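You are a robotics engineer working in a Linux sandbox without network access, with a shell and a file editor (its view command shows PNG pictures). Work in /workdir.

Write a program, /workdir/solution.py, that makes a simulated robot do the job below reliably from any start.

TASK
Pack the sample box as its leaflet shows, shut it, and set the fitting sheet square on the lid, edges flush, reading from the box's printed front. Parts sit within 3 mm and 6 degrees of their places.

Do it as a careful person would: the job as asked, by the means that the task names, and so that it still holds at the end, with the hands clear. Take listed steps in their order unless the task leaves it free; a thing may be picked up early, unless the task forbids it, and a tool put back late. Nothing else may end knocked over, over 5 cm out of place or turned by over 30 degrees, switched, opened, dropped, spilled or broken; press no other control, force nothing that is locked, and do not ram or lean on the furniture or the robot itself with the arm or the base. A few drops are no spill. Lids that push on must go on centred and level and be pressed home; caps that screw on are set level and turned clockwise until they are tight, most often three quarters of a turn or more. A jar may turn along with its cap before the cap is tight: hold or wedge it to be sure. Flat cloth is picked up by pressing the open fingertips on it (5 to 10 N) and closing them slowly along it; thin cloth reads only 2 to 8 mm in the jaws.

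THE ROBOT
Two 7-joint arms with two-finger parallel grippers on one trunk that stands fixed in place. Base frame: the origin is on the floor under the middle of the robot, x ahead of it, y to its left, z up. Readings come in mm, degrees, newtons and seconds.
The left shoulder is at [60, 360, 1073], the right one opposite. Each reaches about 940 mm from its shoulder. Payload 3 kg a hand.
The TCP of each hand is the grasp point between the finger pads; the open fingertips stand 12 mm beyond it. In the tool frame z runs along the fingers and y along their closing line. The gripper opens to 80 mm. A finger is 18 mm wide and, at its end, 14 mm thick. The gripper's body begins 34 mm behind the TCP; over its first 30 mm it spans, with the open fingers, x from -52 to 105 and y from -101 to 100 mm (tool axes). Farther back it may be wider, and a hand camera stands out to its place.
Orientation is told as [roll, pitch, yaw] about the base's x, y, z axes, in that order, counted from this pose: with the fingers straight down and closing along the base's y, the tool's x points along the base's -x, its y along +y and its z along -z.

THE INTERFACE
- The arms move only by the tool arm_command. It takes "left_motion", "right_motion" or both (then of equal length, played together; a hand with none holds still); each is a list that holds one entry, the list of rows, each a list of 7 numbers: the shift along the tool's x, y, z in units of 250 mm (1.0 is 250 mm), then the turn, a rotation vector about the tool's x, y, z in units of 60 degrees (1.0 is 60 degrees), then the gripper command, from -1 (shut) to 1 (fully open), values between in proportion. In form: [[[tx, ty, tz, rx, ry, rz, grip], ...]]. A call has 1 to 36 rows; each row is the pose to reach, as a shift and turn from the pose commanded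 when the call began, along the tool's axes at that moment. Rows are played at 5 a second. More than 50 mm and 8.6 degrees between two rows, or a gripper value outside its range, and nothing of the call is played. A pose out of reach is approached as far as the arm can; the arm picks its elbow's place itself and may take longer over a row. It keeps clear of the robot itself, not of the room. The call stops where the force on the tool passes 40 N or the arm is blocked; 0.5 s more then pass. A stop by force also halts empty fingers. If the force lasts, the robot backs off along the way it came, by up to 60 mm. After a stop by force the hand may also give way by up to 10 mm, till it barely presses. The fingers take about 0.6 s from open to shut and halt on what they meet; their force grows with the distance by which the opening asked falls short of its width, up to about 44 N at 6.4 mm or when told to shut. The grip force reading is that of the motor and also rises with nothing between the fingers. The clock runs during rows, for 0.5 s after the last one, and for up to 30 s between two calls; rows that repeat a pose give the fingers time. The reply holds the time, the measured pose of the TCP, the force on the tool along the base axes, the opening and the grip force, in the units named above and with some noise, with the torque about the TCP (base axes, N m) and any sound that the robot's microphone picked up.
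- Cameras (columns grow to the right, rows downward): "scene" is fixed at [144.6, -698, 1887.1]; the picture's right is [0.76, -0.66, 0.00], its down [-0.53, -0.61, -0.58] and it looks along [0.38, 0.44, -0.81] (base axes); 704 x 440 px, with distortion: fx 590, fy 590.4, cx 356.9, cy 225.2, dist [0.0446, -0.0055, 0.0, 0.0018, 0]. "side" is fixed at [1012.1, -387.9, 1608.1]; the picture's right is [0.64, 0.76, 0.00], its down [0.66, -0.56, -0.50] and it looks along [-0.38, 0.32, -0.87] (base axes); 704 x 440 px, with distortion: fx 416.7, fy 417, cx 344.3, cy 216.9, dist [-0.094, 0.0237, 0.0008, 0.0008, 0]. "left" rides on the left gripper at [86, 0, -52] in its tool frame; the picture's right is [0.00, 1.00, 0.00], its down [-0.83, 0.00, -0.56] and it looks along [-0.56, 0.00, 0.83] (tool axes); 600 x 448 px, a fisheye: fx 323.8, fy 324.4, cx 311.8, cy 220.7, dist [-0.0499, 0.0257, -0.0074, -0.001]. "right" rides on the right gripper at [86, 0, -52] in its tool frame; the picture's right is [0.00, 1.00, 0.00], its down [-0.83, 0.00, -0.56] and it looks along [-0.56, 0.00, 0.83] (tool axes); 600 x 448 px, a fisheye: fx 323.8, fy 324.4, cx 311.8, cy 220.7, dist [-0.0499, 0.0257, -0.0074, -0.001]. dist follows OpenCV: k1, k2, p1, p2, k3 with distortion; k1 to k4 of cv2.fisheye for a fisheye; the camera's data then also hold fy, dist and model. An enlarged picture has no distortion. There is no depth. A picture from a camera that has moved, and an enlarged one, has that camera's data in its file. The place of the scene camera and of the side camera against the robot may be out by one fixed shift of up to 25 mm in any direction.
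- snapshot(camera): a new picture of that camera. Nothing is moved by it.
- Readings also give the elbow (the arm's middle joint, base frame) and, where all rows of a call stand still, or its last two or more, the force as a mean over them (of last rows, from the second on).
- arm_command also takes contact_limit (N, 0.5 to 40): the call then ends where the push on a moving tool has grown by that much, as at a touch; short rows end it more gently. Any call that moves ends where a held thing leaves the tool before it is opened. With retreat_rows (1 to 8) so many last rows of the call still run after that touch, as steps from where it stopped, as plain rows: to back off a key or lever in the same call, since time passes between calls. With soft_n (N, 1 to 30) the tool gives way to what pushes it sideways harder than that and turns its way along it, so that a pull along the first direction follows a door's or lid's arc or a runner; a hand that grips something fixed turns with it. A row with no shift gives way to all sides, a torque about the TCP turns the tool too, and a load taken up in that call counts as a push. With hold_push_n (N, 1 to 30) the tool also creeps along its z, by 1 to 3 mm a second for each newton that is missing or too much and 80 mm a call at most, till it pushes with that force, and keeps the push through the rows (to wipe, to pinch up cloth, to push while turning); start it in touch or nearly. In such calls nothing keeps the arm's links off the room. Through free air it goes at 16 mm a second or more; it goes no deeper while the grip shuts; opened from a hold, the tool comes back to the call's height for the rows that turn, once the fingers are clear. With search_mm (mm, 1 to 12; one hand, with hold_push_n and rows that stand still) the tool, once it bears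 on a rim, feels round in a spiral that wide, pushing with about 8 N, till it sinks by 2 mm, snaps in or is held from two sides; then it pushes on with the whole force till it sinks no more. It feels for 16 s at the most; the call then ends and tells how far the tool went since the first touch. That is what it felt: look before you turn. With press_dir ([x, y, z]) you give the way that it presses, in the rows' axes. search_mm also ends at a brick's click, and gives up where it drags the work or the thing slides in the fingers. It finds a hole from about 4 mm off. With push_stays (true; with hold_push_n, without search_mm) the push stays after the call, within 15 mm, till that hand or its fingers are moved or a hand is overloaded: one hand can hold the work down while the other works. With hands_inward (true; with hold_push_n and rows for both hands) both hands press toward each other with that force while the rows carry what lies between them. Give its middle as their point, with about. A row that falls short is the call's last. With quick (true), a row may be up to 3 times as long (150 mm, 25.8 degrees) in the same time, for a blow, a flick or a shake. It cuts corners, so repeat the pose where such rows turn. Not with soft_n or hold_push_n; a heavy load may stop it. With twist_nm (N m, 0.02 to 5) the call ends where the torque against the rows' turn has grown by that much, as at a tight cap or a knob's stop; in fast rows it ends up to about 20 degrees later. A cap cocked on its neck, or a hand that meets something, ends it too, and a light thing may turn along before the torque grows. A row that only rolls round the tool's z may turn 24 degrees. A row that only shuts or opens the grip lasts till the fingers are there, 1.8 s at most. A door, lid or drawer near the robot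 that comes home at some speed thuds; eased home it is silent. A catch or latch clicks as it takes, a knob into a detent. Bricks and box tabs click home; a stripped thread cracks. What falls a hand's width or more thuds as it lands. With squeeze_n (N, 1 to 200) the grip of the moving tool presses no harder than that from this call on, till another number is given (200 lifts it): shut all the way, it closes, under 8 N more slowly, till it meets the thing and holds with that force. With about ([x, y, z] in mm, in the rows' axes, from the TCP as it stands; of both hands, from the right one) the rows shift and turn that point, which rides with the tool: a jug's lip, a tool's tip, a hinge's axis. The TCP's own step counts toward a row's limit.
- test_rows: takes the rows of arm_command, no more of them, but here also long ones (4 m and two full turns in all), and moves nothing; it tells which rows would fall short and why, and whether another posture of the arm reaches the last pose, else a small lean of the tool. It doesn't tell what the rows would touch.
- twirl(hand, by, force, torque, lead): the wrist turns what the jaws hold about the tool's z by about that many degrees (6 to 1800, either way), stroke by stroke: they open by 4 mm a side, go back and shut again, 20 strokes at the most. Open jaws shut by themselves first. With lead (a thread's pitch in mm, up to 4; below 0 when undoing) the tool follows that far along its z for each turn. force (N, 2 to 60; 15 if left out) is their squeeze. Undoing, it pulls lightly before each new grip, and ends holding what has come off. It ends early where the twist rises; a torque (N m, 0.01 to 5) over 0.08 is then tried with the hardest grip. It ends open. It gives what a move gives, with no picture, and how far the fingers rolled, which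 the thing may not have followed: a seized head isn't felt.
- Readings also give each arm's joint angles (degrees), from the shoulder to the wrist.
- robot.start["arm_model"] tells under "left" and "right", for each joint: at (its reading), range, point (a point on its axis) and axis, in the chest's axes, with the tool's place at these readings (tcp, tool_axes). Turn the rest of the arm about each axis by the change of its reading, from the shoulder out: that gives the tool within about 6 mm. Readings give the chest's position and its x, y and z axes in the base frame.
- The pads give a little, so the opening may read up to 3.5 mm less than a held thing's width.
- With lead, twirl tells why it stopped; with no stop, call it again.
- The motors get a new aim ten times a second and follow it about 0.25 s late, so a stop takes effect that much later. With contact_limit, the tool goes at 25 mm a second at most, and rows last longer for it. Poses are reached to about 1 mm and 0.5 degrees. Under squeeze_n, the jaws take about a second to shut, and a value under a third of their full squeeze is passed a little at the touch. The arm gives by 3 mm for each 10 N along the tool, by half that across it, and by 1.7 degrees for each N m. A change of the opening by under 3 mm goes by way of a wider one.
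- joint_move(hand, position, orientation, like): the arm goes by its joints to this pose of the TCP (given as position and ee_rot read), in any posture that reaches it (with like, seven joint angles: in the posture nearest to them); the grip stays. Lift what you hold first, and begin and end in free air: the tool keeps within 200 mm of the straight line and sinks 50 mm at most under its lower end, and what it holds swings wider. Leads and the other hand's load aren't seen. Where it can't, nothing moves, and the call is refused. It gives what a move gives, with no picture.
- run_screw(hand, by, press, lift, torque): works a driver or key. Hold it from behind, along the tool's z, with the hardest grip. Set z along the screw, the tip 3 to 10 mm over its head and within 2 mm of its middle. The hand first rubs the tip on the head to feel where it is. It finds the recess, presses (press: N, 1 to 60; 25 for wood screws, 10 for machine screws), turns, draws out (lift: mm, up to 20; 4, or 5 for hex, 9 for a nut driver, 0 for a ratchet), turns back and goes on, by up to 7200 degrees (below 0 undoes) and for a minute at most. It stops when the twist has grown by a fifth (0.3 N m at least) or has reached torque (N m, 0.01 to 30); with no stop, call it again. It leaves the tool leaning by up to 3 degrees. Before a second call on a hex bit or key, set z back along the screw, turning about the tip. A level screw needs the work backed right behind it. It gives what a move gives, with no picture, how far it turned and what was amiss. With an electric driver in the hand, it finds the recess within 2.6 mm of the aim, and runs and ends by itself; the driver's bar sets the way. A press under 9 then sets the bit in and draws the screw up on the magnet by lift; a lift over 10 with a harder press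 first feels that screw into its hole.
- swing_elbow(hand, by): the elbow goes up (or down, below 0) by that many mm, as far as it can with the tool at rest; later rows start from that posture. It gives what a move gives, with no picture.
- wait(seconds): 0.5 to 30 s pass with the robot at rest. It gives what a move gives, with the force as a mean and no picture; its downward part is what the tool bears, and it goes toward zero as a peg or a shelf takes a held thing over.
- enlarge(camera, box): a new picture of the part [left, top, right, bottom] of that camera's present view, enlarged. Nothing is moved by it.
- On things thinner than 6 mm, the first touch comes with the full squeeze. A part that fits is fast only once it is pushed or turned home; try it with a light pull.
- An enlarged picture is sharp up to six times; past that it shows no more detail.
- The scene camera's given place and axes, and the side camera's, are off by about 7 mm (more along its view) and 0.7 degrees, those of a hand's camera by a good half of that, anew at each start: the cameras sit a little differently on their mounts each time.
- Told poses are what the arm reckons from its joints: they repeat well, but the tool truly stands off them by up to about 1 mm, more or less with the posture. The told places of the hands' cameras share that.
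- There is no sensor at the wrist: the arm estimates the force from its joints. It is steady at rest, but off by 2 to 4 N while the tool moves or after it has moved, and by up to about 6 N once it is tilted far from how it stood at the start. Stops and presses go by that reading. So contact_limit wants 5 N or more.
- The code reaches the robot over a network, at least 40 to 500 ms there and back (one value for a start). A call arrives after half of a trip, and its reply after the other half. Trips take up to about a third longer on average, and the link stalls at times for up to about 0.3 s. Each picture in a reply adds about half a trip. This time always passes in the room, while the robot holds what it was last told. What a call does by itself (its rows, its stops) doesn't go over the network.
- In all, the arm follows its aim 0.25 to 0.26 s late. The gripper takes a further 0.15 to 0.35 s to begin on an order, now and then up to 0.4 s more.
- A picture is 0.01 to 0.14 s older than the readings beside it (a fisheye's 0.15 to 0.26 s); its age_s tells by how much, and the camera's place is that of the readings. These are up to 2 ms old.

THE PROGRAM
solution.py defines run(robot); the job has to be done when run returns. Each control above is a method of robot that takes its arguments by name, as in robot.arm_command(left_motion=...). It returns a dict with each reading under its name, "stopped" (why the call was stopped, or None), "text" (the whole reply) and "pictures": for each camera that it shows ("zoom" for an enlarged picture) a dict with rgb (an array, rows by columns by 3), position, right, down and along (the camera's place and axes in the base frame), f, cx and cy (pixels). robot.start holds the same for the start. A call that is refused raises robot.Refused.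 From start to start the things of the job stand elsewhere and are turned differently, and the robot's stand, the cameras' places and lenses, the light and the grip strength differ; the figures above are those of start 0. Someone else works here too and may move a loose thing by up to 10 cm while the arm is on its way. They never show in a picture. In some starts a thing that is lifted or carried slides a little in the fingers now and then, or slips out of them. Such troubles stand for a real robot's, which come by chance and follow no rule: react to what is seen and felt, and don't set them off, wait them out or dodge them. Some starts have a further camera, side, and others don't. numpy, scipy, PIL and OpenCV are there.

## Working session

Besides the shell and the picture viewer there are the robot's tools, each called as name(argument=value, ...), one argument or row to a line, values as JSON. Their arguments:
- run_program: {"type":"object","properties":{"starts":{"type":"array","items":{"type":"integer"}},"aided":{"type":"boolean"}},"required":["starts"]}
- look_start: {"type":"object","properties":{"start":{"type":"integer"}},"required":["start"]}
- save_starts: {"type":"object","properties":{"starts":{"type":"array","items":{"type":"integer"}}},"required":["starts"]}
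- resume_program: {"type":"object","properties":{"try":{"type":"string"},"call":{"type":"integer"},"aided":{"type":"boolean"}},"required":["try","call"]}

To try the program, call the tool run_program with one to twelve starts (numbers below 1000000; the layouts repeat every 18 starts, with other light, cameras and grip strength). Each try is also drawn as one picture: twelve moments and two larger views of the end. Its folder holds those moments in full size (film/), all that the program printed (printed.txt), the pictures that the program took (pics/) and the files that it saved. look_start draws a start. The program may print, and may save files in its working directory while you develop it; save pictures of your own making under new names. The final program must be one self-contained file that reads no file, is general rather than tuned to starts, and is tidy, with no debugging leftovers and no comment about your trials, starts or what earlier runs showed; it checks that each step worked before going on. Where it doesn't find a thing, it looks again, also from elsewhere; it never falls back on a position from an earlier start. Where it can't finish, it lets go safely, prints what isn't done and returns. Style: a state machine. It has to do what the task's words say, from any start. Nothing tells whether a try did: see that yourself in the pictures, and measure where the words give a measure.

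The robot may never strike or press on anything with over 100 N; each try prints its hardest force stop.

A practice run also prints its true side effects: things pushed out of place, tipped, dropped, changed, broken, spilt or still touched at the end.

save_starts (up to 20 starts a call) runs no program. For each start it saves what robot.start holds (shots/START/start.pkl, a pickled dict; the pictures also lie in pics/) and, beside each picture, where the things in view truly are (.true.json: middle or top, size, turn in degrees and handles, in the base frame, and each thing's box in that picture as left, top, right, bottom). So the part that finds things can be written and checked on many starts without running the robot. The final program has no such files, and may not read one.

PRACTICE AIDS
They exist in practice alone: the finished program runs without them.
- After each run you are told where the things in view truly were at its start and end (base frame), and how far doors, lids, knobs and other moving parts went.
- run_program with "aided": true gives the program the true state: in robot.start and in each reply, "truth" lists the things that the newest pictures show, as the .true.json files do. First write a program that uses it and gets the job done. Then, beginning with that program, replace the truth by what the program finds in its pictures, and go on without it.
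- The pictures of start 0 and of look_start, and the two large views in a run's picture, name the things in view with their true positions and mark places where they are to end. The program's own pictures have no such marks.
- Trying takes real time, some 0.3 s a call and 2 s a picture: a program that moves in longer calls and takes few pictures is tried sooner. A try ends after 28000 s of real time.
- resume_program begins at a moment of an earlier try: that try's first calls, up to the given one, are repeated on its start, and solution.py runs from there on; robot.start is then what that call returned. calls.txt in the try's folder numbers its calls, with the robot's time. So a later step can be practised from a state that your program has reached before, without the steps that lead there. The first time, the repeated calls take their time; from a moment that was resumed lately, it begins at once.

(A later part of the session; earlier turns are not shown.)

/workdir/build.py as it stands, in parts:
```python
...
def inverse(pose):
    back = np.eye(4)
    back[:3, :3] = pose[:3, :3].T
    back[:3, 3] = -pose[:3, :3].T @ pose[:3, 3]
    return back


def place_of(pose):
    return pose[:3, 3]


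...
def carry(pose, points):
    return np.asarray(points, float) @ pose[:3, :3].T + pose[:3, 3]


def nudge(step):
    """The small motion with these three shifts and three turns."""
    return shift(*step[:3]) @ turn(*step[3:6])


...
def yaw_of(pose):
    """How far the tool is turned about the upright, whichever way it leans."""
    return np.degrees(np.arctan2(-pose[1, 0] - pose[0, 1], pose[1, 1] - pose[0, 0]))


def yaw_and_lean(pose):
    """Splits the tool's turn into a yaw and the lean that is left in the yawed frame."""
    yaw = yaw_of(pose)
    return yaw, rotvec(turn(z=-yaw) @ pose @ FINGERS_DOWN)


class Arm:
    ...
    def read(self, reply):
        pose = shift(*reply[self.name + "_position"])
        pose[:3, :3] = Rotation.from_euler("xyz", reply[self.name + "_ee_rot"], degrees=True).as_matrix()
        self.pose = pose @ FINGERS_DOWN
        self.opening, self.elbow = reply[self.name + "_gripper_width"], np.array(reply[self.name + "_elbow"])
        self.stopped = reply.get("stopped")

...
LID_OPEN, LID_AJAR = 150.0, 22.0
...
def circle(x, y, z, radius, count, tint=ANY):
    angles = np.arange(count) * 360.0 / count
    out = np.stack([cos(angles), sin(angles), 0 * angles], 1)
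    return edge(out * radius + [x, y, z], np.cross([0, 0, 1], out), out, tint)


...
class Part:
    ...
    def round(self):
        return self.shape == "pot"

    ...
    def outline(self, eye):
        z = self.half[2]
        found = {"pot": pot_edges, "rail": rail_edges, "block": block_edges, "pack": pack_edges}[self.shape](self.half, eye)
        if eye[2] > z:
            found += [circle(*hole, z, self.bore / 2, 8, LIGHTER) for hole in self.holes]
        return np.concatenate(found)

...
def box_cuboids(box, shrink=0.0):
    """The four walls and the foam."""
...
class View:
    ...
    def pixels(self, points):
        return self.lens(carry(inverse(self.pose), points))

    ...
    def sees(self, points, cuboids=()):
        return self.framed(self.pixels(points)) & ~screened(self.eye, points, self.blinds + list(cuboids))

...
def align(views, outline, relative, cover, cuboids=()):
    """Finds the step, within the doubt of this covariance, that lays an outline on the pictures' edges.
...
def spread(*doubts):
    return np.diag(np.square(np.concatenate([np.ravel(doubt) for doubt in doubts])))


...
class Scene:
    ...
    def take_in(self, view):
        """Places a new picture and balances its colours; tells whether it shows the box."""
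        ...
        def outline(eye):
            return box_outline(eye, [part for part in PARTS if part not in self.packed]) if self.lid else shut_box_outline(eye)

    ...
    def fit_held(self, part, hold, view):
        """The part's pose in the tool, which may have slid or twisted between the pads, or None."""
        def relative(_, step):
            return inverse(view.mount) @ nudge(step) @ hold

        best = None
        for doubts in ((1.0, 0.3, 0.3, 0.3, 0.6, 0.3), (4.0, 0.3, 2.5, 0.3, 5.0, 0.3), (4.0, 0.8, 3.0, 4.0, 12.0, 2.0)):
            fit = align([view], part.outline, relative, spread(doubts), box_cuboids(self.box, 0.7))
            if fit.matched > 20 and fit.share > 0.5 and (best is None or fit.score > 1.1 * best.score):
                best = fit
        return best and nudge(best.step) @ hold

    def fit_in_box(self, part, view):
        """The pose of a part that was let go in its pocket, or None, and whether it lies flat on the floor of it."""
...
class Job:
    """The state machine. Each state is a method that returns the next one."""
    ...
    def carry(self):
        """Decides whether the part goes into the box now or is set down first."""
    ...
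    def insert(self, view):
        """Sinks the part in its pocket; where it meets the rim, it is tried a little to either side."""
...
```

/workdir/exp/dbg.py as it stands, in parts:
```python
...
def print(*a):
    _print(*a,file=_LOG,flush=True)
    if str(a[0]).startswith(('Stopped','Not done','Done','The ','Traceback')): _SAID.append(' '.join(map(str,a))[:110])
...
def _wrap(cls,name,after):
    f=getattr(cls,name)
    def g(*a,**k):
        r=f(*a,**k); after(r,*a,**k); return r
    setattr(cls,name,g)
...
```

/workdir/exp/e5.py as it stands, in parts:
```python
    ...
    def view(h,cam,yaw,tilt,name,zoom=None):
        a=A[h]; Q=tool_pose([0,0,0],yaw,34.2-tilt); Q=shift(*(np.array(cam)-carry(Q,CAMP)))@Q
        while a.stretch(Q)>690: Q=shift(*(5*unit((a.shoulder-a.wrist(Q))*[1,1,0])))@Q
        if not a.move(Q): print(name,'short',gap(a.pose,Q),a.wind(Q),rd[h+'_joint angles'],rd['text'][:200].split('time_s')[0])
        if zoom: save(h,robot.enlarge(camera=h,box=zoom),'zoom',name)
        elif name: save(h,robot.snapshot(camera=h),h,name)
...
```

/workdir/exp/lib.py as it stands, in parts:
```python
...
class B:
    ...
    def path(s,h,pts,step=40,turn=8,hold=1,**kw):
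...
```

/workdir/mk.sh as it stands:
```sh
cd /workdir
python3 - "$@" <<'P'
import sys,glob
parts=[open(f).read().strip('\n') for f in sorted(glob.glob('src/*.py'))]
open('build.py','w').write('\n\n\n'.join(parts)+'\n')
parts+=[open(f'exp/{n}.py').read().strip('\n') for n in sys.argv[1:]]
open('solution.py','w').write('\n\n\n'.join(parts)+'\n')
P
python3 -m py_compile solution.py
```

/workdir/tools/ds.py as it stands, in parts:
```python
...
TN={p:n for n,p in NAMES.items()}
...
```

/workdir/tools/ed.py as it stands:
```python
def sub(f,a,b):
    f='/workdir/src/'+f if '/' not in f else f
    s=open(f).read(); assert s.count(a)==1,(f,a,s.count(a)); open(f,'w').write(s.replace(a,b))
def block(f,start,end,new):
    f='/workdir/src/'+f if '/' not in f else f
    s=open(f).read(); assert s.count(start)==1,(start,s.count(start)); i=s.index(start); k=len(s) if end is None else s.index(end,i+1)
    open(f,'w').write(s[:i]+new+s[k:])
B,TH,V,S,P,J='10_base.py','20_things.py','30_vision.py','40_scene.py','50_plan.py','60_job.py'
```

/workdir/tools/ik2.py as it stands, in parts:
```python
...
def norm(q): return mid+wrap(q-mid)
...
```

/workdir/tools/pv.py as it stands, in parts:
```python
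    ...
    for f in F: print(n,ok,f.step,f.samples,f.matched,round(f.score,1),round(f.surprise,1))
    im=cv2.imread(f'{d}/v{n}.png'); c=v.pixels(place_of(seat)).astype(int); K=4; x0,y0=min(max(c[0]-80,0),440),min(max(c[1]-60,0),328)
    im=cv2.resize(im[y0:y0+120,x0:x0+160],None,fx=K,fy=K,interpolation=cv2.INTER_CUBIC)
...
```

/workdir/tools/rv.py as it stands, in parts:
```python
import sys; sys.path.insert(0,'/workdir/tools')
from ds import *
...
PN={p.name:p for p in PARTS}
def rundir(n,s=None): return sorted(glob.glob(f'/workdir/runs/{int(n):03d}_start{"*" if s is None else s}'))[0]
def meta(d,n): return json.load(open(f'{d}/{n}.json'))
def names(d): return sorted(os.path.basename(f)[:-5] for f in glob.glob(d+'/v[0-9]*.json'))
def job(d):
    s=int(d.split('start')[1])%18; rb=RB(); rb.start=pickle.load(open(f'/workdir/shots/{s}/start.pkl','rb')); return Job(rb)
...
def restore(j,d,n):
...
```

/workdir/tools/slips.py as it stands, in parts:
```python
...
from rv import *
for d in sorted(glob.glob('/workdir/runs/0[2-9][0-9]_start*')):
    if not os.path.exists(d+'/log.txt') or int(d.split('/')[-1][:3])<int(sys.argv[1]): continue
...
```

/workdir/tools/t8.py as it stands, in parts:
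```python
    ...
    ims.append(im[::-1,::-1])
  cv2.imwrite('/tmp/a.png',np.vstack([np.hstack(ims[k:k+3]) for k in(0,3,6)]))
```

```bash
cd /workdir; cat src/30_vision.py | sed -n 1,277p
```

```text
# ---------------------------------------------------------------- pictures

GAMMA = 1.8
BENCH_COLOUR = np.array([170.0, 152.0, 128.0])
COLOURS = {  # hue, saturation and brightness in a picture that is balanced on the bench's colour
    "red": ((-12, 13), (0.33, 1), (70, 999)),
    "orange": ((15, 37), (0.38, 1), (190, 999)),
    "yellow": ((40, 61), (0.45, 1), (140, 999)),
    "green": ((85, 136), (0.2, 1), (70, 999)),
    "teal": ((105, 180), (0.12, 1), (35, 170)),
    "blue": ((212, 236), (0.3, 1), (70, 999)),
    "white": ((-30, 330), (0, 0.15), (200, 999)),
    "steel": ((-30, 330), (0, 0.14), (90, 999)),
    "black": ((-30, 330), (0, 0.45), (0, 85)),
    "bench": ((24, 46), (0.16, 0.35), (95, 235)),
    "dull": ((-30, 330), (0, 0.35), (75, 200)),
}


def camera_pose(picture):
    pose = shift(*picture["position"])
    axes = np.array([picture["right"], picture["down"], picture["along"]], float).T
    pose[:3, :3] = Rotation.from_matrix(axes).as_matrix()
    return pose


class View:
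    """One picture from a hand's camera, with the camera's place and the hand that was in the way."""

    def __init__(self, picture, hand, tool, opening):
        self.hand, self.tool, self.opening = hand, tool, opening
        self.told = self.pose = camera_pose(picture)
        self.mount = inverse(tool) @ self.told
        self.focus = np.array([picture["f"], picture.get("fy", picture["f"])])
        self.centre = np.array([picture["cx"], picture["cy"]])
        self.bend = picture["dist"] if picture.get("model") == "fisheye" else None
        self.light = cv2.GaussianBlur(np.asarray(picture["rgb"], np.float32) ** GAMMA, (0, 0), 0.6)
        self.rgb = self.light ** (1 / GAMMA)
        self.hsv, self.zoom, self.shows_box = None, None, False
        self.blinds = [(pose, half + 2.0) for pose, half in finger_cuboids(tool, opening) + palm_cuboids(tool)]

    @property
    def eye(self):
        return place_of(self.pose)

    @property
    def true_tool(self):
        """Where the tool stands against the things in this picture."""
        return self.pose @ inverse(self.mount)

    def aim(self, pose):
        """The pose to ask of the arm, so that the tool gets to this pose among the things in the picture."""
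        return self.tool @ inverse(self.true_tool) @ pose

    def locate(self, pose):
        """Where among the things in the picture the tool stands, when the arm tells this pose."""
        return self.true_tool @ inverse(self.tool) @ pose

    def add_zoom(self, picture):
        """Keeps an enlarged picture that was taken from the same place."""
        self.zoom = View(picture, self.hand, self.tool, self.opening)
        self.zoom.pose = self.pose @ inverse(self.told) @ self.zoom.told

    def sharpness(self, frame):
        """The pixels to a mm on a face, given as a frame with z out of it; none if it is seen nearly edge-on."""
        toward = carry(inverse(frame), self.eye)
        return self.focus[0] * toward[2] / (toward @ toward) * (unit(toward)[2] > 0.25)

    def lens(self, points):
        """The pixels of points given in the camera's frame."""
        aside = np.maximum(np.hypot(points[..., 0], points[..., 1]), 1e-9)
        angle = np.arctan2(aside, points[..., 2])
        if self.bend is None:
            radius = np.tan(np.minimum(angle, 1.4))
        else:
            angle = np.minimum(angle, 1.3)
            radius = angle * np.polyval([*self.bend[::-1], 1.0], angle ** 2)
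        return points[..., :2] * (radius / aside)[..., None] * self.focus + self.centre

    def pixels(self, points):
        return self.lens(carry(inverse(self.pose), points))

    def framed(self, pixels, border=3):
        inside = ((pixels >= border) & (pixels < np.array(self.rgb.shape[1::-1]) - 1 - border)).all(-1)
        return inside & (np.linalg.norm((pixels - self.centre) / self.focus, axis=-1) < 0.97)

    def sees(self, points, cuboids=()):
        return self.framed(self.pixels(points)) & ~screened(self.eye, points, self.blinds + list(cuboids))

    def sample(self, pixels, image=None):
        """Reads the picture, or a map of it, at a two-dimensional array of pixels."""
        return cv2.remap(self.rgb if image is None else image, pixels.astype(np.float32), None,
                         cv2.INTER_LINEAR, borderMode=cv2.BORDER_REPLICATE)

    def balance(self, bench):
        """Takes the light and the camera's cast out, given how the bench looks."""
        self.hsv = cv2.cvtColor((self.rgb * BENCH_COLOUR / bench).astype(np.float32), cv2.COLOR_RGB2HSV)
        self.hsv[..., 0] = (self.hsv[..., 0] + 30) % 360 - 30

    def shows(self, colour):
        low, high = np.array(COLOURS[colour]).T
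        return ((self.hsv >= low) & (self.hsv <= high)).all(-1).astype(np.float32)

    def read_at(self, points, image, cuboids):
        """A map's values at those of the points that are in sight; nothing, if few are."""
        seen = points[self.sees(points, cuboids)]
        return self.sample(self.pixels(seen)[None], image)[0] if len(seen) > 0.25 * len(points) else np.zeros(1)

    def share(self, colour, points, cuboids=()):
        return self.read_at(points, self.shows(colour), cuboids).mean()

    def ink(self, points, cuboids=()):
        """How much darker than the paper the print makes this stretch of it."""
        values = self.read_at(points, self.rgb[..., 0], cuboids) + 1.0
        return 1 - values.mean() / np.percentile(values, 80)

    def spots(self, frame, holes, bore, cuboids):
        """How much darker than all that is round them these holes in a face look, or None if they are hidden."""
        rings = np.array([np.r_[[(*hole, 0)], circle(*hole, 0, 1.1 * bore, 10)[:, 0]] for hole in holes])
        rings = rings[self.sees(carry(frame, rings), cuboids).all(1)]
        if not len(rings):
            return None
        shades = np.array([self.sample(self.pixels(carry(frame @ shift(x, y), rings))).sum(-1) + 10
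                           for x, y in product((-0.35 * bore, 0, 0.35 * bore), repeat=2)])
        return np.median(1 - shades[..., 0] / shades[..., 1:].min(-1), 1).max()

    def lettering(self, frame, half_x, half_y, light, cuboids):
        """How clearly the middle of a face shows fine strokes of light or of dark print, or None if it is hidden."""
        points = plane(frame, (-half_x, half_x), (-half_y, half_y), 0.0, 0.25)
        seen = self.sees(points, cuboids)
        if seen.mean() < 0.7:
            return None
        face = cv2.GaussianBlur(self.sample(self.pixels(points)), (0, 0), 1.0)
        strokes = cv2.morphologyEx(face, cv2.MORPH_TOPHAT if light else cv2.MORPH_BLACKHAT, np.ones((9, 9)))
        return np.percentile(strokes.max(-1)[seen], 85) / np.median(face.max(-1) + 10)

    def bare(self):
        """The wide, even, dull stretches of the picture: bench tops and floor."""
        smooth = cv2.GaussianBlur(self.rgb, (0, 0), 1.0)
        spread_near = cv2.morphologyEx(smooth, cv2.MORPH_GRADIENT, np.ones((3, 3))).max(-1)
        even = (self.shows("dull") + self.shows("bench") > 0) & (spread_near < 0.12 * smooth.max(-1))
        even = cv2.morphologyEx(even.astype(np.uint8), cv2.MORPH_OPEN, np.ones((5, 5)))
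        _, labels, stats, _ = cv2.connectedComponentsWithStats(even, connectivity=4)
        return cv2.dilate(even * (stats[labels, cv2.CC_STAT_AREA] > 2500), np.ones((3, 3)))


def plane(frame, x_span, y_span, z, cell):
    x, y = np.meshgrid(np.arange(*x_span, cell), np.arange(*y_span, cell), indexing="ij")
    return carry(frame, np.stack([x, y, np.full_like(x, z)], -1))


def search(views, pattern, radius, frame, spans, z, yaws, cuboids=(), cell=2.5, count=4):
    """The best places and yaws of a colour pattern in a level plane, as (score, pose), best first."""
    points = plane(frame, *spans, z, cell)
    steps = np.arange(-(radius // cell), radius // cell + 1) * cell
    x, y = np.meshgrid(steps, steps, indexing="ij")
    seen = [view.sees(points, cuboids) for view in views]
    pixels = [view.pixels(points) for view in views]
    maps = {colour: (sum(view.sample(at, view.shows(colour)) * clear for view, at, clear in zip(views, pixels, seen))
                     / np.maximum(sum(seen), 1)).astype(np.float32) for colour in pattern(x, y)}
    scores = []
    for yaw in yaws:
        turned = pattern(x * cos(yaw) + y * sin(yaw), y * cos(yaw) - x * sin(yaw))
        scores.append(np.mean([cv2.filter2D(maps[colour], -1, (wanted / wanted.sum() - banned / banned.sum()),
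                                            borderType=cv2.BORDER_CONSTANT)
                               for colour, (wanted, banned) in turned.items()], 0))
    best, best_yaw = np.max(scores, 0), np.asarray(yaws)[np.argmax(scores, 0)]
    found = []
    for _ in range(count):
        at = np.unravel_index(best.argmax(), best.shape)
        found.append((best[at], shift(*points[at]) @ turn_of(frame) @ turn(z=best_yaw[at])))
        best[np.linalg.norm(points - points[at], axis=-1) < 15] = -1
    return found


# ---------------------------------------------------------------- fitting outlines

@dataclass
class Fit:
    step: np.ndarray
    cover: np.ndarray
    samples: int = 0
    matched: int = 0
    score: float = 0.0
    surprise: float = 0.0

    @property
    def share(self):
        return self.matched / max(self.samples, 1)

    @property
    def merit(self):
        return self.score - self.surprise


def crossings(view, pixels, normals, tints, radius):
    """Where edges cross the normal through each pixel, and how clear they are, from 0 to 1."""
    steps = np.arange(-radius - 1, radius + 1.1, 0.5)
    line = pixels[:, None] + steps[:, None] * normals[:, None]
    aside = (normals[:, ::-1] * [1, -1])[:, None]
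    light = sum(view.sample(line + way * aside, view.light) for way in (-1.0, 0.0, 1.0)) / 3

    def rising(profile):
        change = profile[:, 2:] - profile[:, :-2]
        return np.where(tints.any(1)[:, None], (change * tints[:, None]).sum(-1), np.linalg.norm(change, axis=-1))

    rise, contrast = rising(light), rising(light ** (1 / GAMMA))
    before, here, after = rise[:, :-2], rise[:, 1:-1], rise[:, 2:]
    peaks = np.where((here > before) & (here >= after), np.maximum(contrast[:, 1:-1] - 3.0, 0), 0)
    places = steps[2:-2] + 0.25 * (before - after) / np.minimum(before - 2 * here + after, -1e-6)
    best = np.argsort(-peaks, axis=1)[:, :6]
    peaks, places = np.take_along_axis(peaks, best, 1), np.take_along_axis(places, best, 1)
    return np.where(peaks > 0, places, 0), peaks / (peaks + 5.0)


def observe(view, outline, relative, step, cover, cuboids):
    """How the outline's samples move with the step, and the edges that lie within their doubt."""
    seen = relative(view, step)
    edges = outline(place_of(inverse(seen)))
    edges = edges[view.sees(carry(view.pose @ seen, edges[:, 0]), cuboids)]
    if not len(edges):
        return np.zeros((0, len(step))), np.zeros((0, 6)), np.zeros((0, 6))
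    pixels, along, across = (view.lens(carry(seen, edges[:, 0] + 0.1 * way)) for way in (0, edges[:, 1], edges[:, 2]))
    normals = unit((along - pixels)[:, ::-1] * [1, -1])
    normals *= np.where(((across - pixels) * normals).sum(1) < 0, -1, 1)[:, None]
    slopes = np.stack([((view.lens(carry(relative(view, step + 0.01 * axis), edges[:, 0])) - pixels) * normals).sum(1)
                       for axis in np.eye(len(step))], 1) / 0.01
    doubt = np.sqrt(((slopes @ cover) * slopes).sum(1))
    radius = np.ceil(np.clip(3 * np.percentile(doubt, 80), 3, 60))
    return (slopes, *crossings(view, pixels, normals, edges[:, 3], radius))


def agreement(moves, places, clear, blur):
    return (clear * np.exp(-0.5 * ((moves[..., None] - places) / blur) ** 2)).max(-1)


def pull_in(change, slopes, places, clear, back, precision, blur):
    """Draws the outline onto the edges near it while the reach of each edge shrinks."""
    for width in np.geomspace(blur, 0.6, 8):
        pull = clear * np.exp(-0.5 * (((slopes @ change)[:, None] - places) / width) ** 2)
        pull /= (pull.sum(1, keepdims=True) + 0.25) * max(width, 1.2) ** 2
        firmness = precision + slopes.T @ (slopes * pull.sum(1)[:, None])
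        change = np.linalg.solve(firmness, slopes.T @ (pull * places).sum(1) + precision @ back)
    return change, firmness


def align(views, outline, relative, cover, cuboids=()):
    """Finds the step, within the doubt of this covariance, that lays an outline on the pictures' edges.

    relative(view, step) is the thing's pose in the camera's frame, outline(eye) its edges.
    """
    precision = np.linalg.inv(cover)
    fit = Fit(np.zeros(len(cover)), cover)
    for narrowing in (1.0, 0.2, 0.0):
        doubt = cover * narrowing ** 2
        slopes, places, clear = (np.concatenate(column) for column in zip(
            *(observe(view, outline, relative, fit.step, doubt, cuboids) for view in views)))
        if len(slopes) < 12:
            return Fit(np.zeros(len(cover)), cover)
        draws = np.random.default_rng(0).standard_normal((1 + int(2500 * narrowing), len(cover)))
        draws = 1.2 * narrowing * draws @ np.linalg.cholesky(cover).T
        draws[0] = 0
        few = slice(None, None, len(slopes) // 150 + 1)
        moves = draws @ slopes[few].T
        blur = max(1.0, moves.std() / 4)
        votes = agreement(moves, places[few], clear[few], blur).sum(1)
        trials = [pull_in(draws[i], slopes, places, clear, -fit.step, precision, blur) for i in np.argsort(-votes)[:6]]
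        change, firmness = max(trials, key=lambda trial: agreement(slopes @ trial[0], places, clear, 0.8).sum()
                               - 0.5 * (fit.step + trial[0]) @ precision @ (fit.step + trial[0]))
        hits = agreement(slopes @ change, places, clear, 0.8)
        step = fit.step + change
        fit = Fit(step, np.linalg.inv(firmness), len(hits), (hits > 0.25).sum(), hits.sum(), 0.5 * step @ precision @ step)
    return fit


def spread(*doubts):
    return np.diag(np.square(np.concatenate([np.ravel(doubt) for doubt in doubts])))
```

```bash
cd /workdir; cat > tools/held.py <<'E'
"""held.py RUN START names... : draw the held part's outline"""
import sys; sys.path.insert(0,'/workdir/tools')
from rv import *
d=rundir(sys.argv[1],sys.argv[2]); j=job(d); ims=[]
for n in sys.argv[3:]:
    v,m=restore(j,d,'v'+n); sc=j.scene; p=j.part; v.blinds.append((v.tool@j.hold,p.half+2)); sc.take_in(v); v.blinds.pop()
    def relative(_,step): return inverse(v.mount)@nudge(step)@j.hold
    for doubts in ((1.0, 0.3, 0.3, 0.3, 0.6, 0.3), (4.0, 0.3, 2.5, 0.3, 5.0, 0.3), (4.0, 0.8, 3.0, 4.0, 12.0, 2.0)):
        f=align([v],p.outline,relative,spread(doubts),box_cuboids(sc.box,0.7)); print(n,f.step,f.samples,f.matched,round(f.share,2),round(f.score,1))
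    pose=v.pose@inverse(v.mount)@j.hold; e=carry(pose,p.outline(carry(inverse(pose),v.eye))[:,0]); ok=v.sees(e,box_cuboids(sc.box,0.7))
    px=v.pixels(e); c=px.mean(0).astype(int); x0,y0=max(c[0]-70,0),min(max(c[1]-60,0),448-120); k=4
    im=cv2.resize(cv2.imread(f'{d}/v{n}.png')[y0:y0+120,x0:x0+140],None,fx=k,fy=k,interpolation=cv2.INTER_CUBIC)
    for q,o in zip(px,ok): cv2.circle(im,tuple(np.int32((q-[x0,y0]+.5)*k)),2,(0,0,255) if o else (255,128,0),-1)
    cv2.putText(im,n,(5,20),0,.7,(255,0,255),2); ims.append(im)
while len(ims)%3: ims.append(ims[0]*0)
cv2.imwrite('/tmp/a.png',np.vstack([np.hstack(ims[i:i+3]) for i in range(0,len(ims),3)]))
E
python3 tools/held.py 33 11 066 069 080 095 117 125
```

```text
066 [ 0.18  0.   -0.13 -0.03 -0.72  0.01] 74 66 0.89 46.3
066 [ 0.47  0.01 -0.32 -0.02 -0.8   0.01] 74 68 0.92 47.5
066 [ 0.5   0.   -0.34 -0.1  -0.78 -0.02] 74 68 0.92 47.6
069 [0. 0. 0. 0. 0. 0.] 0 0 0.0 0.0
069 [0. 0. 0. 0. 0. 0.] 0 0 0.0 0.0
069 [0. 0. 0. 0. 0. 0.] 0 0 0.0 0.0
080 [-1.14  0.   -0.19  0.01 -0.07 -0.  ] 26 16 0.62 13.0
080 [-1.38  0.02 -2.08  0.    1.39 -0.01] 32 24 0.75 19.8
080 [-2.2   0.61 -1.66 -0.38  1.54 -0.62] 32 24 0.75 19.6
095 [0. 0. 0. 0. 0. 0.] 0 0 0.0 0.0
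095 [0. 0. 0. 0. 0. 0.] 0 0 0.0 0.0
095 [0. 0. 0. 0. 0. 0.] 0 0 0.0 0.0
117 [-1.3   0.02 -0.21 -0.   -0.3  -0.  ] 24 15 0.62 11.6
117 [-2.56 -0.14 -1.68 -0.01  1.18  0.03] 32 24 0.75 19.1
117 [-2.68  0.41 -1.64 -0.62  1.3  -0.36] 32 24 0.75 19.3
125 [-0.21  0.01 -0.03 -0.01  0.11  0.  ] 28 16 0.57 13.5
125 [  3.49  -0.     1.27  -0.   -13.1    0.  ] 16 16 1.0 10.7
125 [ 1.09 -0.19 -2.13  0.18 -9.09  0.23] 31 23 0.74 18.0
```

View /tmp/a.png

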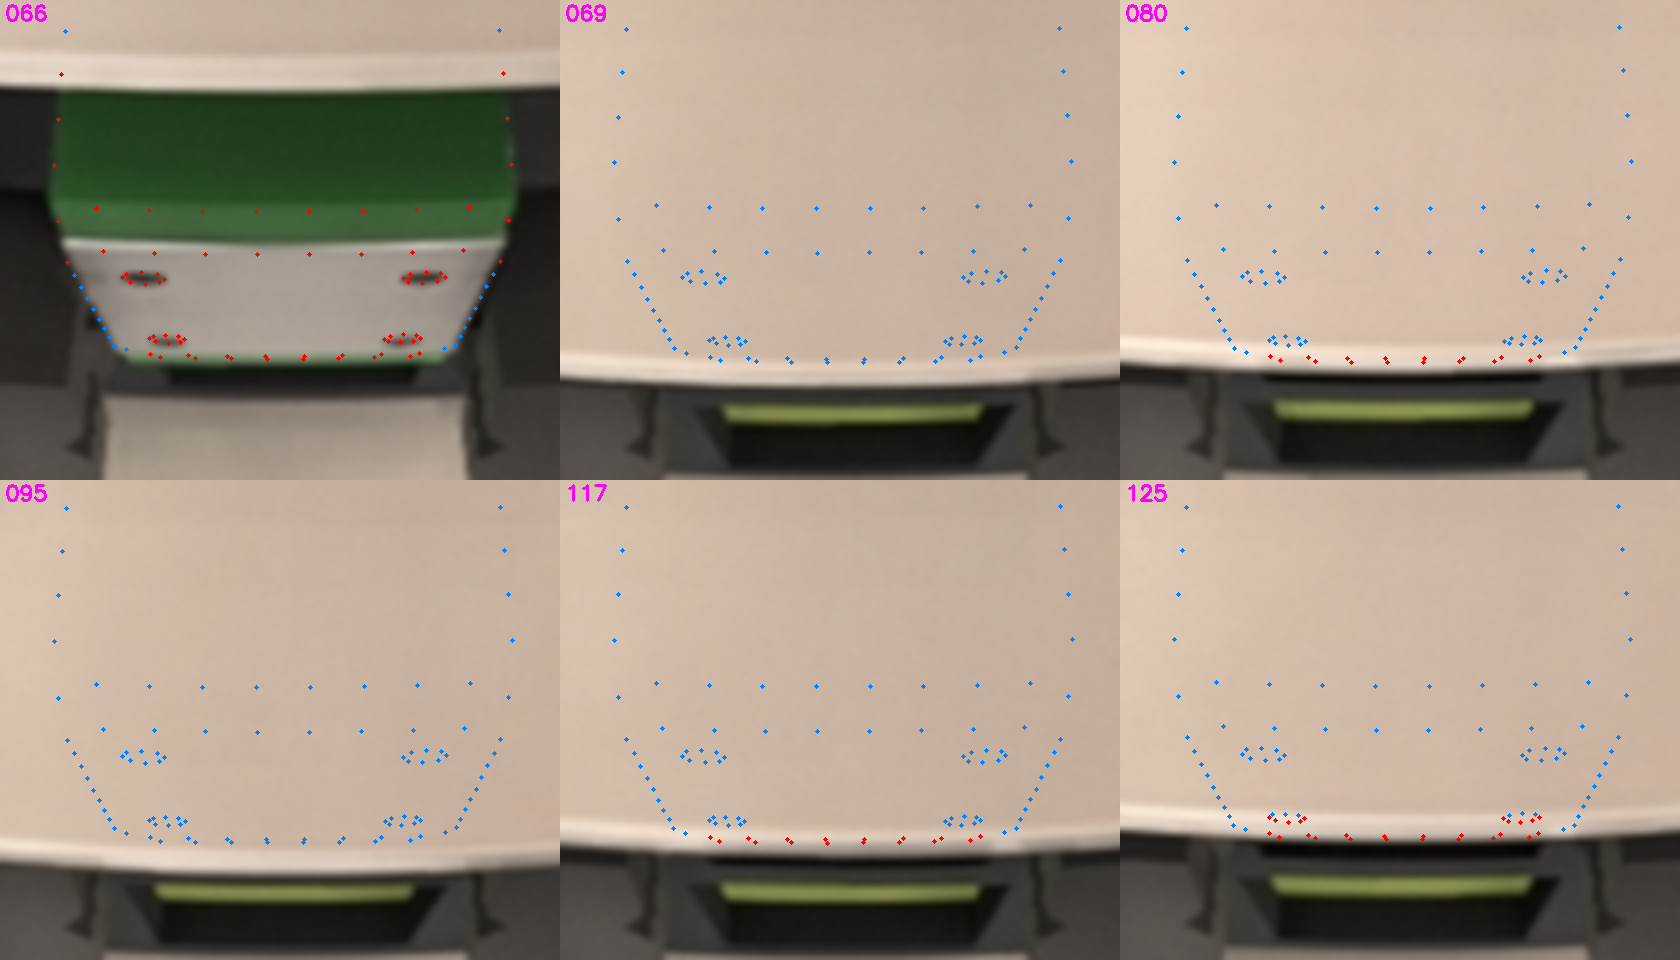

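```bash
cd /workdir; cat > /tmp/e.py <<'E'
import sys; sys.path.insert(0,'/workdir/tools')
from ed import *
sub(S,'''        """The part's pose in the tool, which may have slid or twisted between the pads, or None."""
        def relative(_, step):
            return inverse(view.mount) @ nudge(step) @ hold

        best = None
''','''        """The part's pose in the tool, which may have slid or twisted between the pads, or None.

        Behind a wall of the box, it is taken to sit as it did.
        """
        def relative(_, step):
            return inverse(view.mount) @ nudge(step) @ hold

        best, screens = None, box_cuboids(self.box, 0.7)
        edges = carry(view.true_tool @ hold, part.outline(place_of(inverse(hold) @ view.mount))[:, 0])
        if view.sees(edges, screens[1:]).sum() < 0.5 * view.sees(edges).sum():
            return hold
''')
sub(S,"spread(doubts), box_cuboids(self.box, 0.7))","spread(doubts), screens)")
E
python3 /tmp/e.py
cat > exp/sheet.py <<'E'
def _skip(j):
    j.scene.lid=LID_OPEN
    return j.shut_lid
Job.choose=_skip
def _cmd(r,arm,rows,**k):
    j=_J[0]
    if arm.name=='left' and j.attempts['pick up the sheet'] and j.attempts['square the sheet']<2:
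        print(f'  #{j.robot.n} J',np.round(j.robot.cmd['left_joint angles']),place_of(arm.pose).round(),'yaw',round(yaw_of(arm.pose)),'lean',round(np.linalg.norm(yaw_and_lean(arm.pose)[1])),'elbow',arm.elbow.round())
_wrap(Arm,'command',_cmd)
E
sh mk.sh dbg sheet
```

```text
(no output)
```

run_program(
  starts=[10,7],
  aided=true,
)

```text
start 10: the program ran to its end; ended at 205 s after 114 calls; force stops 0; side effects: none; picture: runs/034_start10/film.png
truly, at the start (base frame, mm): white sample box middle [596.0, -53.0, 759.0], turned -79.0 degrees; sample rail middle [791.0, -312.0, 740.0], turned -91.0 degrees; large show block middle [691.0, -271.0, 743.0], turned -142.0 degrees; medium show block middle [866.0, -290.0, 741.0], turned -96.0 degrees; small show block middle [597.0, -349.0, 740.0], turned 125.0 degrees; yellow grease pot middle [477.0, -316.0, 744.0], turned -56.0 degrees; white cap pot middle [744.0, -357.0, 743.0], turned -140.0 degrees; orange seal pack middle [585.0, -265.0, 742.0], turned -101.0 degrees; fitting sheet middle [615.0, 190.0, 765.0], turned -17.0 degrees; blue camera head middle [572.0, -438.0, 779.0], turned -90.0 degrees; sample box lid middle [739.0, -25.0, 827.0], turned to 150.0 degrees (shut 0.0, open 150.0); sheet rest middle [615.0, 190.0, 747.0], turned -101.0 degrees; green magnet head middle [634.0, -438.0, 781.0], turned -90.0 degrees; red probe head middle [696.0, -438.0, 775.0], turned -90.0 degrees; tool block middle [665.0, -438.0, 763.0], turned -90.0 degrees; dock post middle [645.0, -528.0, 775.0], turned -94.0 degrees
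truly, at the end (base frame, mm): white sample box middle [594.0, -62.0, 759.0], turned -81.0 degrees; sample rail middle [791.0, -312.0, 740.0], turned -91.0 degrees; large show block middle [691.0, -271.0, 743.0], turned -142.0 degrees; medium show block middle [866.0, -290.0, 741.0], turned -96.0 degrees; small show block middle [597.0, -349.0, 740.0], turned 125.0 degrees; yellow grease pot middle [477.0, -316.0, 744.0], turned -56.0 degrees; white cap pot middle [744.0, -357.0, 743.0], turned -140.0 degrees; orange seal pack middle [585.0, -265.0, 742.0], turned -101.0 degrees; fitting sheet middle [595.0, -62.0, 791.0], turned -80.0 degrees; blue camera head middle [572.0, -438.0, 779.0], turned -90.0 degrees; green magnet head middle [634.0, -438.0, 781.0], turned -90.0 degrees; red probe head middle [696.0, -438.0, 775.0], turned -90.0 degrees; dock post middle [645.0, -528.0, 775.0], turned -94.0 degrees; tool block middle [665.0, -438.0, 763.0], turned -90.0 degrees
truly, parts that move: sample box lid turns from 0 (shut) to 150 (open) degrees: 150 at the start, -0 to 150 on the way, -0 at the end
Not done: pack the rail, pack the small block, pack the medium block, pack the large block, pack the white pot

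start 7: the program ran to its end; ended at 214 s after 116 calls; force stops 0; side effects: none; picture: runs/034_start7/film.png
truly, at the start (base frame, mm): white sample box middle [576.0, -79.0, 759.0], turned -88.0 degrees; sample rail middle [842.0, -341.0, 740.0], turned -137.0 degrees; large show block middle [758.0, -136.0, 743.0], turned 132.0 degrees; medium show block middle [497.0, -338.0, 741.0], turned 147.0 degrees; small show block middle [730.0, -273.0, 740.0], turned -91.0 degrees; yellow grease pot middle [647.0, -291.0, 744.0], turned 23.0 degrees; white cap pot middle [570.0, -375.0, 743.0], turned 40.0 degrees; orange seal pack middle [524.0, -247.0, 742.0], turned 21.0 degrees; fitting sheet middle [726.0, 159.0, 765.0], turned -6.0 degrees; sheet rest middle [726.0, 159.0, 747.0], turned -90.0 degrees; sample box lid middle [722.0, -73.0, 827.0], turned to 150.0 degrees (shut 0.0, open 150.0); blue camera head middle [572.0, -438.0, 779.0], turned -90.0 degrees; green magnet head middle [634.0, -438.0, 781.0], turned -90.0 degrees; red probe head middle [696.0, -438.0, 775.0], turned -90.0 degrees; tool block middle [665.0, -438.0, 763.0], turned -90.0 degrees; dock post middle [645.0, -528.0, 775.0], turned -94.0 degrees
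truly, at the end (base frame, mm): white sample box middle [575.0, -83.0, 759.0], turned -89.0 degrees; sample rail middle [842.0, -341.0, 740.0], turned -137.0 degrees; large show block middle [758.0, -136.0, 743.0], turned 132.0 degrees; medium show block middle [497.0, -338.0, 741.0], turned 147.0 degrees; small show block middle [730.0, -273.0, 740.0], turned -91.0 degrees; yellow grease pot middle [647.0, -291.0, 744.0], turned 23.0 degrees; white cap pot middle [570.0, -375.0, 743.0], turned 40.0 degrees; orange seal pack middle [524.0, -247.0, 742.0], turned 21.0 degrees; fitting sheet middle [576.0, -83.0, 791.0], turned -89.0 degrees; blue camera head middle [572.0, -438.0, 779.0], turned -90.0 degrees; green magnet head middle [634.0, -438.0, 781.0], turned -90.0 degrees; red probe head middle [696.0, -438.0, 775.0], turned -90.0 degrees; dock post middle [645.0, -528.0, 775.0], turned -94.0 degrees; tool block middle [665.0, -438.0, 763.0], turned -90.0 degrees
truly, parts that move: sample box lid turns from 0 (shut) to 150 (open) degrees: 150 at the start, -0 to 150 on the way, -0 at the end
Not done: pack the rail, pack the small block, pack the medium block, pack the large block, pack the white pot
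```

```bash
cd /workdir; for s in 10 7; do sed -n '/scoop_sheet/,$p' runs/034_start$s/log.txt | cut -c1-150 | head -36; done
```

```text
#48 t=92 scoop_sheet 
  #49 J [  12.   -5.    3.  147. -125.   14.   47.] [515. 207. 957.] yaw -89 lean 48 elbow [ 112.  344. 1395.]
   posture left [37.4, -2.3, -21.2, 146.7, -129.6, 17.5, 52.1]
  #51 J [  39.   18.  -18.  142. -149.   27.   83.] [514. 207. 816.] yaw -89 lean 48 elbow [ 210.  269. 1348.]
  #52 J [  38.   23.  -16.  140. -152.   30.   87.] [515. 208. 787.] yaw -89 lean 48 elbow [ 230.  255. 1332.]
   v053 no box
   v053 sheet [-242.4    61.25  -25.95] [ 0.    0.   63.36]
  #54 J [  38.   24.  -16.  140. -152.   30.   86.] [519. 206. 787.] yaw -89 lean 48 elbow [ 232.  255. 1330.]
  #55 J [  38.   24.  -16.  139. -152.   30.   86.] [519. 205. 786.] yaw -90 lean 48 elbow [ 232.  254. 1329.]
  #56 J [  38.   24.  -15.  139. -152.   30.   86.] [519. 206. 786.] yaw -89 lean 48 elbow [ 232.  254. 1330.]
  #57 J [  37.   27.  -15.  134. -150.   27.   85.] [548. 197. 786.] yaw -89 lean 48 elbow [ 244.  250. 1320.]
  #58 J [  39.   25.  -17.  136. -150.   29.   84.] [546. 197. 796.] yaw -90 lean 50 elbow [ 235.  249. 1325.]
  #59 J [  42.   23.  -17.  140. -148.   39.   84.] [542. 196. 807.] yaw -90 lean 57 elbow [ 223.  247. 1332.]
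  #60 J [  44.   23.  -16.  144. -148.   49.   84.] [536. 195. 816.] yaw -91 lean 65 elbow [ 217.  242. 1334.]
  #61 J [  45.   23.  -16.  146. -147.   58.   85.] [534. 194. 822.] yaw -92 lean 71 elbow [ 215.  236. 1332.]
  #62 J [  46.   23.  -16.  147. -146.   60.   83.] [534. 194. 823.] yaw -94 lean 72 elbow [ 214.  234. 1332.]
  #63 J [  46.   23.  -16.  147. -146.   59.   83.] [534. 193. 824.] yaw -94 lean 71 elbow [ 213.  235. 1333.]
  #64 J [  46.   24.  -16.  147. -146.   59.   83.] [532. 193. 820.] yaw -94 lean 71 elbow [ 215.  232. 1331.]
  #65 J [  46.   24.  -16.  147. -146.   59.   83.] [532. 193. 820.] yaw -94 lean 71 elbow [ 215.  232. 1331.]
   grip 0.0
#65 t=118 lay_sheet 
  #66 J [  45.   10.  -18.  150. -146.   52.   74.] [532. 193. 889.] yaw -95 lean 71 elbow [ 171.  284. 1371.]
  #67 J [ -54.   93.   72.  120. -152.    9.  -43.] [559.  33. 899.] yaw -157 lean 70 elbow [ 309.  566. 1031.]
  #68 J [ -55.   99.   71.  119. -159.    7.  -43.] [558.  36. 887.] yaw -157 lean 74 elbow [301. 567. 999.]
  #69 J [ -54.   99.   70.  116. -162.    5.  -39.] [558.  35. 865.] yaw -158 lean 73 elbow [305. 561. 996.]
  #69 short left [17.06  0.89] joints [-53.5, 98.7, 69.5, 116.1, -162.5, 4.8, -38.9] F [-0.4, -0.6, -4.2] w 0.0
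  #70 J [ -54.   85.   77.  122. -152.    6.  -35.] [558.  36. 966.] yaw -158 lean 73 elbow [ 309.  571. 1080.]
#70 t=133 locate_sheet 
  #71 J [-19.  82.  94.  84. -60.  96.  88.] [571. -41. 979.] yaw 19 lean 22 elbow [ 382.  383. 1125.]
   v072 no box
  #73 J [-52.  80.  98. 112. -56. 100.  74.] [527. 162. 979.] yaw 10 lean 22 elbow [ 315.  553. 1140.]
   v074 no box
   v074 sheet [-27.13   6.24   0.87] [  -0.     -0.   -176.42]
#74 t=142 square_sheet 
  #75 J [-42.  82.  96. 125. -81.  89.  43.] [483.  42. 940.] yaw -40 lean 2 elbow [ 347.  506. 1126.]
   v076 sheet [-32.66   4.26   1.79] [0.   0.   3.24]
#44 t=91 scoop_sheet 
  #45 J [  17.   12.   -1.  127. -110.   15.   34.] [626. 163. 958.] yaw -87 lean 48 elbow [ 198.  318. 1366.]
   posture left [33.4, 14.9, -17.3, 125.5, -115.5, 12.5, 42.6]
  #47 J [  29.   30.  -10.  120. -136.   20.   67.] [626. 163. 816.] yaw -87 lean 48 elbow [ 268.  262. 1305.]
  #48 J [  28.   34.   -8.  118. -138.   22.   69.] [626. 163. 787.] yaw -87 lean 48 elbow [ 283.  256. 1288.]
   v049 no box
   v049 sheet [-239.26  155.54  -25.34] [ 0.    0.   82.81]
  #50 J [  27.   35.   -8.  117. -138.   22.   70.] [631. 162. 786.] yaw -87 lean 48 elbow [ 286.  257. 1285.]
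  #51 J [  27.   35.   -8.  117. -138.   22.   70.] [631. 162. 786.] yaw -87 lean 48 elbow [ 286.  257. 1285.]
  #52 J [  27.   35.   -8.  117. -138.   22.   70.] [631. 162. 787.] yaw -87 lean 48 elbow [ 286.  257. 1285.]
  #53 J [  26.   38.   -8.  111. -136.   19.   66.] [661. 158. 787.] yaw -88 lean 48 elbow [ 298.  256. 1271.]
  #54 J [  26.   37.   -8.  113. -136.   21.   67.] [661. 160. 796.] yaw -87 lean 50 elbow [ 293.  257. 1278.]
  #55 J [  29.   34.   -8.  118. -141.   31.   73.] [655. 157. 808.] yaw -88 lean 57 elbow [ 279.  250. 1288.]
  #56 J [  31.   33.   -8.  122. -143.   40.   76.] [650. 158. 816.] yaw -88 lean 64 elbow [ 272.  246. 1294.]
  #57 J [  33.   33.   -8.  124. -144.   48.   78.] [648. 157. 823.] yaw -89 lean 70 elbow [ 268.  240. 1294.]
  #58 J [  33.   33.   -8.  125. -145.   50.   78.] [647. 157. 824.] yaw -89 lean 71 elbow [ 267.  239. 1295.]
  #59 J [  33.   33.   -8.  125. -144.   49.   76.] [647. 157. 824.] yaw -90 lean 70 elbow [ 267.  240. 1295.]
  #60 J [  33.   33.   -8.  125. -144.   49.   77.] [646. 156. 820.] yaw -90 lean 71 elbow [ 268.  238. 1293.]
  #61 J [  33.   33.   -8.  125. -144.   49.   77.] [646. 156. 820.] yaw -90 lean 71 elbow [ 268.  238. 1293.]
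   grip 0.2
#61 t=116 lay_sheet 
  #62 J [  33.   23.   -9.  128. -142.   43.   71.] [646. 157. 891.] yaw -90 lean 70 elbow [ 233.  264. 1332.]
  #63 J [ -36.   43.   73.  128.   54.    6. -206.] [566.   3. 946.] yaw -172 lean 55 elbow [ 294.  433. 1289.]
  #64 J [ -49.   85.   76.  133.   21.   -5. -208.] [562.  14. 887.] yaw -172 lean 74 elbow [ 329.  545. 1082.]
  #65 J [ -48.   88.   72.  131.   13.   -5. -205.] [563.  15. 849.] yaw -172 lean 73 elbow [ 331.  542. 1057.]
  #66 J [ -48.   88.   72.  131.   13.   -5. -205.] [563.  14. 850.] yaw -172 lean 73 elbow [ 331.  541. 1057.]
  #67 J [ -46.   85.   70.  131.    5.   -6. -195.] [563.  12. 853.] yaw -172 lean 70 elbow [ 336.  535. 1074.]
  #68 J [ -42.   77.   69.  131.    8.   -7. -190.] [564.   7. 851.] yaw -171 lean 64 elbow [ 346.  511. 1116.]
  #69 J [ -33.   63.   65.  129.   14.   -6. -183.] [566.  -0. 848.] yaw -171 lean 54 elbow [ 350.  461. 1185.]
  #70 J [ -40.   63.   65.  132.   11.   -5. -183.] [565.  36. 848.] yaw -171 lean 54 elbow [ 337.  491. 1187.]
  #71 J [ -47.   51.   76.  136.   12.    2. -173.] [565.  35. 948.] yaw -171 lean 54 elbow [ 294.  494. 1257.]
#71 t=140 locate_sheet 
  #72 J [ -51.   47.   81.  136.   13.    6. -170.] [565.  36. 990.] yaw -171 lean 54 elbow [ 273.  494. 1281.]
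  #73 J [ 82.  59. -73.  80.  63. 102.  20.] [554. -63. 980.] yaw 11 lean 23 elbow [ 179.   92. 1217.]
   v074 no box
  #75 J [ 88.  53. -84. 108.  51.  96. -12.] [541. 146. 978.] yaw 1 lean 22 elbow [ 150.  107. 1258.]
```

```bash
cd /workdir; cat > tools/moves.py <<'E'
import sys,re; sys.path.insert(0,'/workdir/tools')
from rv import *
for d in sorted(glob.glob('/workdir/runs/0[2-9][0-9]_start*')):
    if not os.path.exists(d+'/log.txt') or int(d.split('/')[-1][:3])<int(sys.argv[1]): continue
    L=open(d+'/log.txt').read().split('\n'); st=[(int(m.group(1)),m.group(2),m.group(3)) for m in (re.match(r'#(\d+) t=(\d+) (.*)',l) for l in L) if m]
    last={}; touched=set(); out=[]
    for n in sorted(names(d),key=lambda n:int(n[1:])):
        m=meta(d,n); k=int(n[1:]); cur=[s for s in st if s[0]<k][-1]
        if m['part'] and m['hold']: touched.add(TN[PN[m['part']]])
        if any('scoop' in s[2] for s in st if s[0]<k-8): touched.add('fitting sheet')
        for t in m['truth'] or []:
            if t['name'] in('sample box lid','dock post','beam rest') or 'head' in t['name'] or t['name'] in touched: continue
            if t['name'] in last:
                dd=np.linalg.norm(np.subtract(t['centre'],last[t['name']][0]))
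                if dd>12 and not(m['part'] and TN[PN[m['part']]]==t['name'] and 'pick' not in cur[2]): out.append(f"{t['name']} {dd:.0f} {last[t['name']][1]}-{n} t={cur[1]} {cur[2][:22]}")
            last[t['name']]=t['centre'],n
    if out: print(d[-11:],out)
E
python3 tools/moves.py 20 | cut -c1-260; python3 tools/slips.py 20 | grep -v "^032\|^031" | cut -c1-150
```

```text
025_start11 ['white cap pot 69 v083-v086 t=159 pick medium block r']
025_start14 ['white sample box 13 v241-v244 t=375 pick yellow pot r', 'white sample box 59 v244-v252 t=386 close_on  -43 [-0. 36.', 'white sample box 15 v271-v273 t=422 pack yellow pot r', 'sheet rest 19 v315-v340 t=543 locate_sheet ']
025_start15 ['large show block 58 v037-v040 t=91 pick rail r']
/025_start7 ['medium show block 99 v073-v076 t=125 pick medium block r']
028_start10 ['white cap pot 21 v062-v067 t=110 set_aside rail r', 'tool block 16 v062-v067 t=110 set_aside rail r']
028_start15 ['sample rail 71 v022-v026 t=41 pick rail r']
/028_start2 ['orange seal pack 13 v119-v124 t=196 search medium block r']
/028_start6 ['yellow grease pot 82 v217-v220 t=358 pick yellow pot r']
/028_start7 ['orange seal pack 96 v071-v074 t=119 pick medium block r']
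/025_start4 medium block | #128 t=257 close_on  44 [-0.  0. -0.] ja | #135 STOP stopped in | from [ -81. -169.   82.] to [ -83. -167.   11.] v139 {'si
/025_start4 medium block | #150 t=286 pack medium block r | #151 STOP stopped in | from [ -85. -167.   61.] to [ -53. -126.   17.] v155 {'size': [50.0
/027_start9 medium block | #122 t=257 set_aside medium block r | #124 STOP in row 6 ( | from [ -26. -287.   62.] to [ -37. -234.   11.] v128 {'size': 
/027_start9 orange pack | #215 t=398 set_aside orange pack r | #217 STOP in row 26  | from [ 100. -158.   63.] to [  76. -195.   13.] v221 {'size': [5
028_start10 rail | #35 t=67 pack rail r | #36 STOP in row 7 (r | from [ 142. -295.   58.] to [ 157. -297.   10.] v040 {'size': [140.0, 20.0, 20.0], 'y
028_start10 white pot | #190 t=289 pack white pot r | #191 STOP in row 10  | from [  64. -308.   65.] to [  86. -354.   13.] v195 {'size': [26.0, 26.0
/028_start2 medium block | #119 t=192 pack medium block r | #120 STOP in row 7 ( | from [ -43. -249.   63.] to [ -57. -220.   11.] v124 {'size': [50.0
/028_start7 medium block | #74 t=124 close_on  -33 [ 0. -0. -0.] ja | #81 STOP in row 6 (r | from [ -89. -257.   82.] to [ -87. -252.   11.] v085 {'si
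/028_start7 white pot | #247 t=447 pack white pot r | #248 STOP in row 14  | from [ -86. -278.   61.] to [ -22. -291.   13.] v252 {'size': [26.0, 26.0
/030_start8 rail | #27 t=64 close_on  100 [-0. -0. -0.] jaw | [] | from [ 139. -261.   79.] to [ 158. -172.   10.] v042 {'size': [140.0, 20.0, 20.0], 
/031_start8 rail | #27 t=64 close_on  100 [-0.  0. -0.] jaw | [] | from [ 140. -262.   80.] to [ 115. -259.   10.] v042 {'size': [140.0, 20.0, 20.0], 
/032_start8 rail | #27 t=62 close_on  100 [0. 0. 0.] jaws 3 | [] | from [ 141. -260.   80.] to [ 116. -312.   10.] v042 {'size': [140.0, 20.0, 20.0], 
/032_start8 small block | #393 t=1257 close_on  87 [0. 0. 0.] jaws | [] | from [ -26. -176.   77.] to [ -39. -145.   13.] v408 {'size': [38.0, 26.0, 2
/032_start8 medium block | #490 t=1469 close_on  95 [ 0. -0. -0.] j | [] | from [-152. -296.   83.] to [-133. -283.   12.] v505 {'size': [50.0, 34.0, 
/032_start8 large block | #532 t=1530 close_on  114 [ 0. -0. -0.]  | [] | from [  69. -191.   84.] to [  43. -202.   23.] v547 {'size': [62.0, 44.0, 2
/032_start8 white pot | #606 t=1674 close_on  -68 [-0. -0.  0.]  | [] | from [ -23. -295.   82.] to [ -45. -231.   14.] v621 {'size': [26.0, 26.0, 26.
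/032_start8 orange pack | #635 t=1739 close_on  6 [-0. -0.  0.] ja | [] | from [ -83. -218.   81.] to [-103. -219.   13.] v650 {'size': [50.0, 28.0, 2
/032_start8 yellow pot | #753 t=1946 close_on  67 [0. 0. 0.] jaws | [] | from [-146. -144.   85.] to [-131. -158.   17.] v768 {'size': [32.0, 32.0, 28
/033_start4 medium block | #131 t=240 close_on  44 [-0.  0.  0.] ja | #138 STOP in row 6 ( | from [ -84. -168.   83.] to [ -85. -171.   11.] v141 {'si
```

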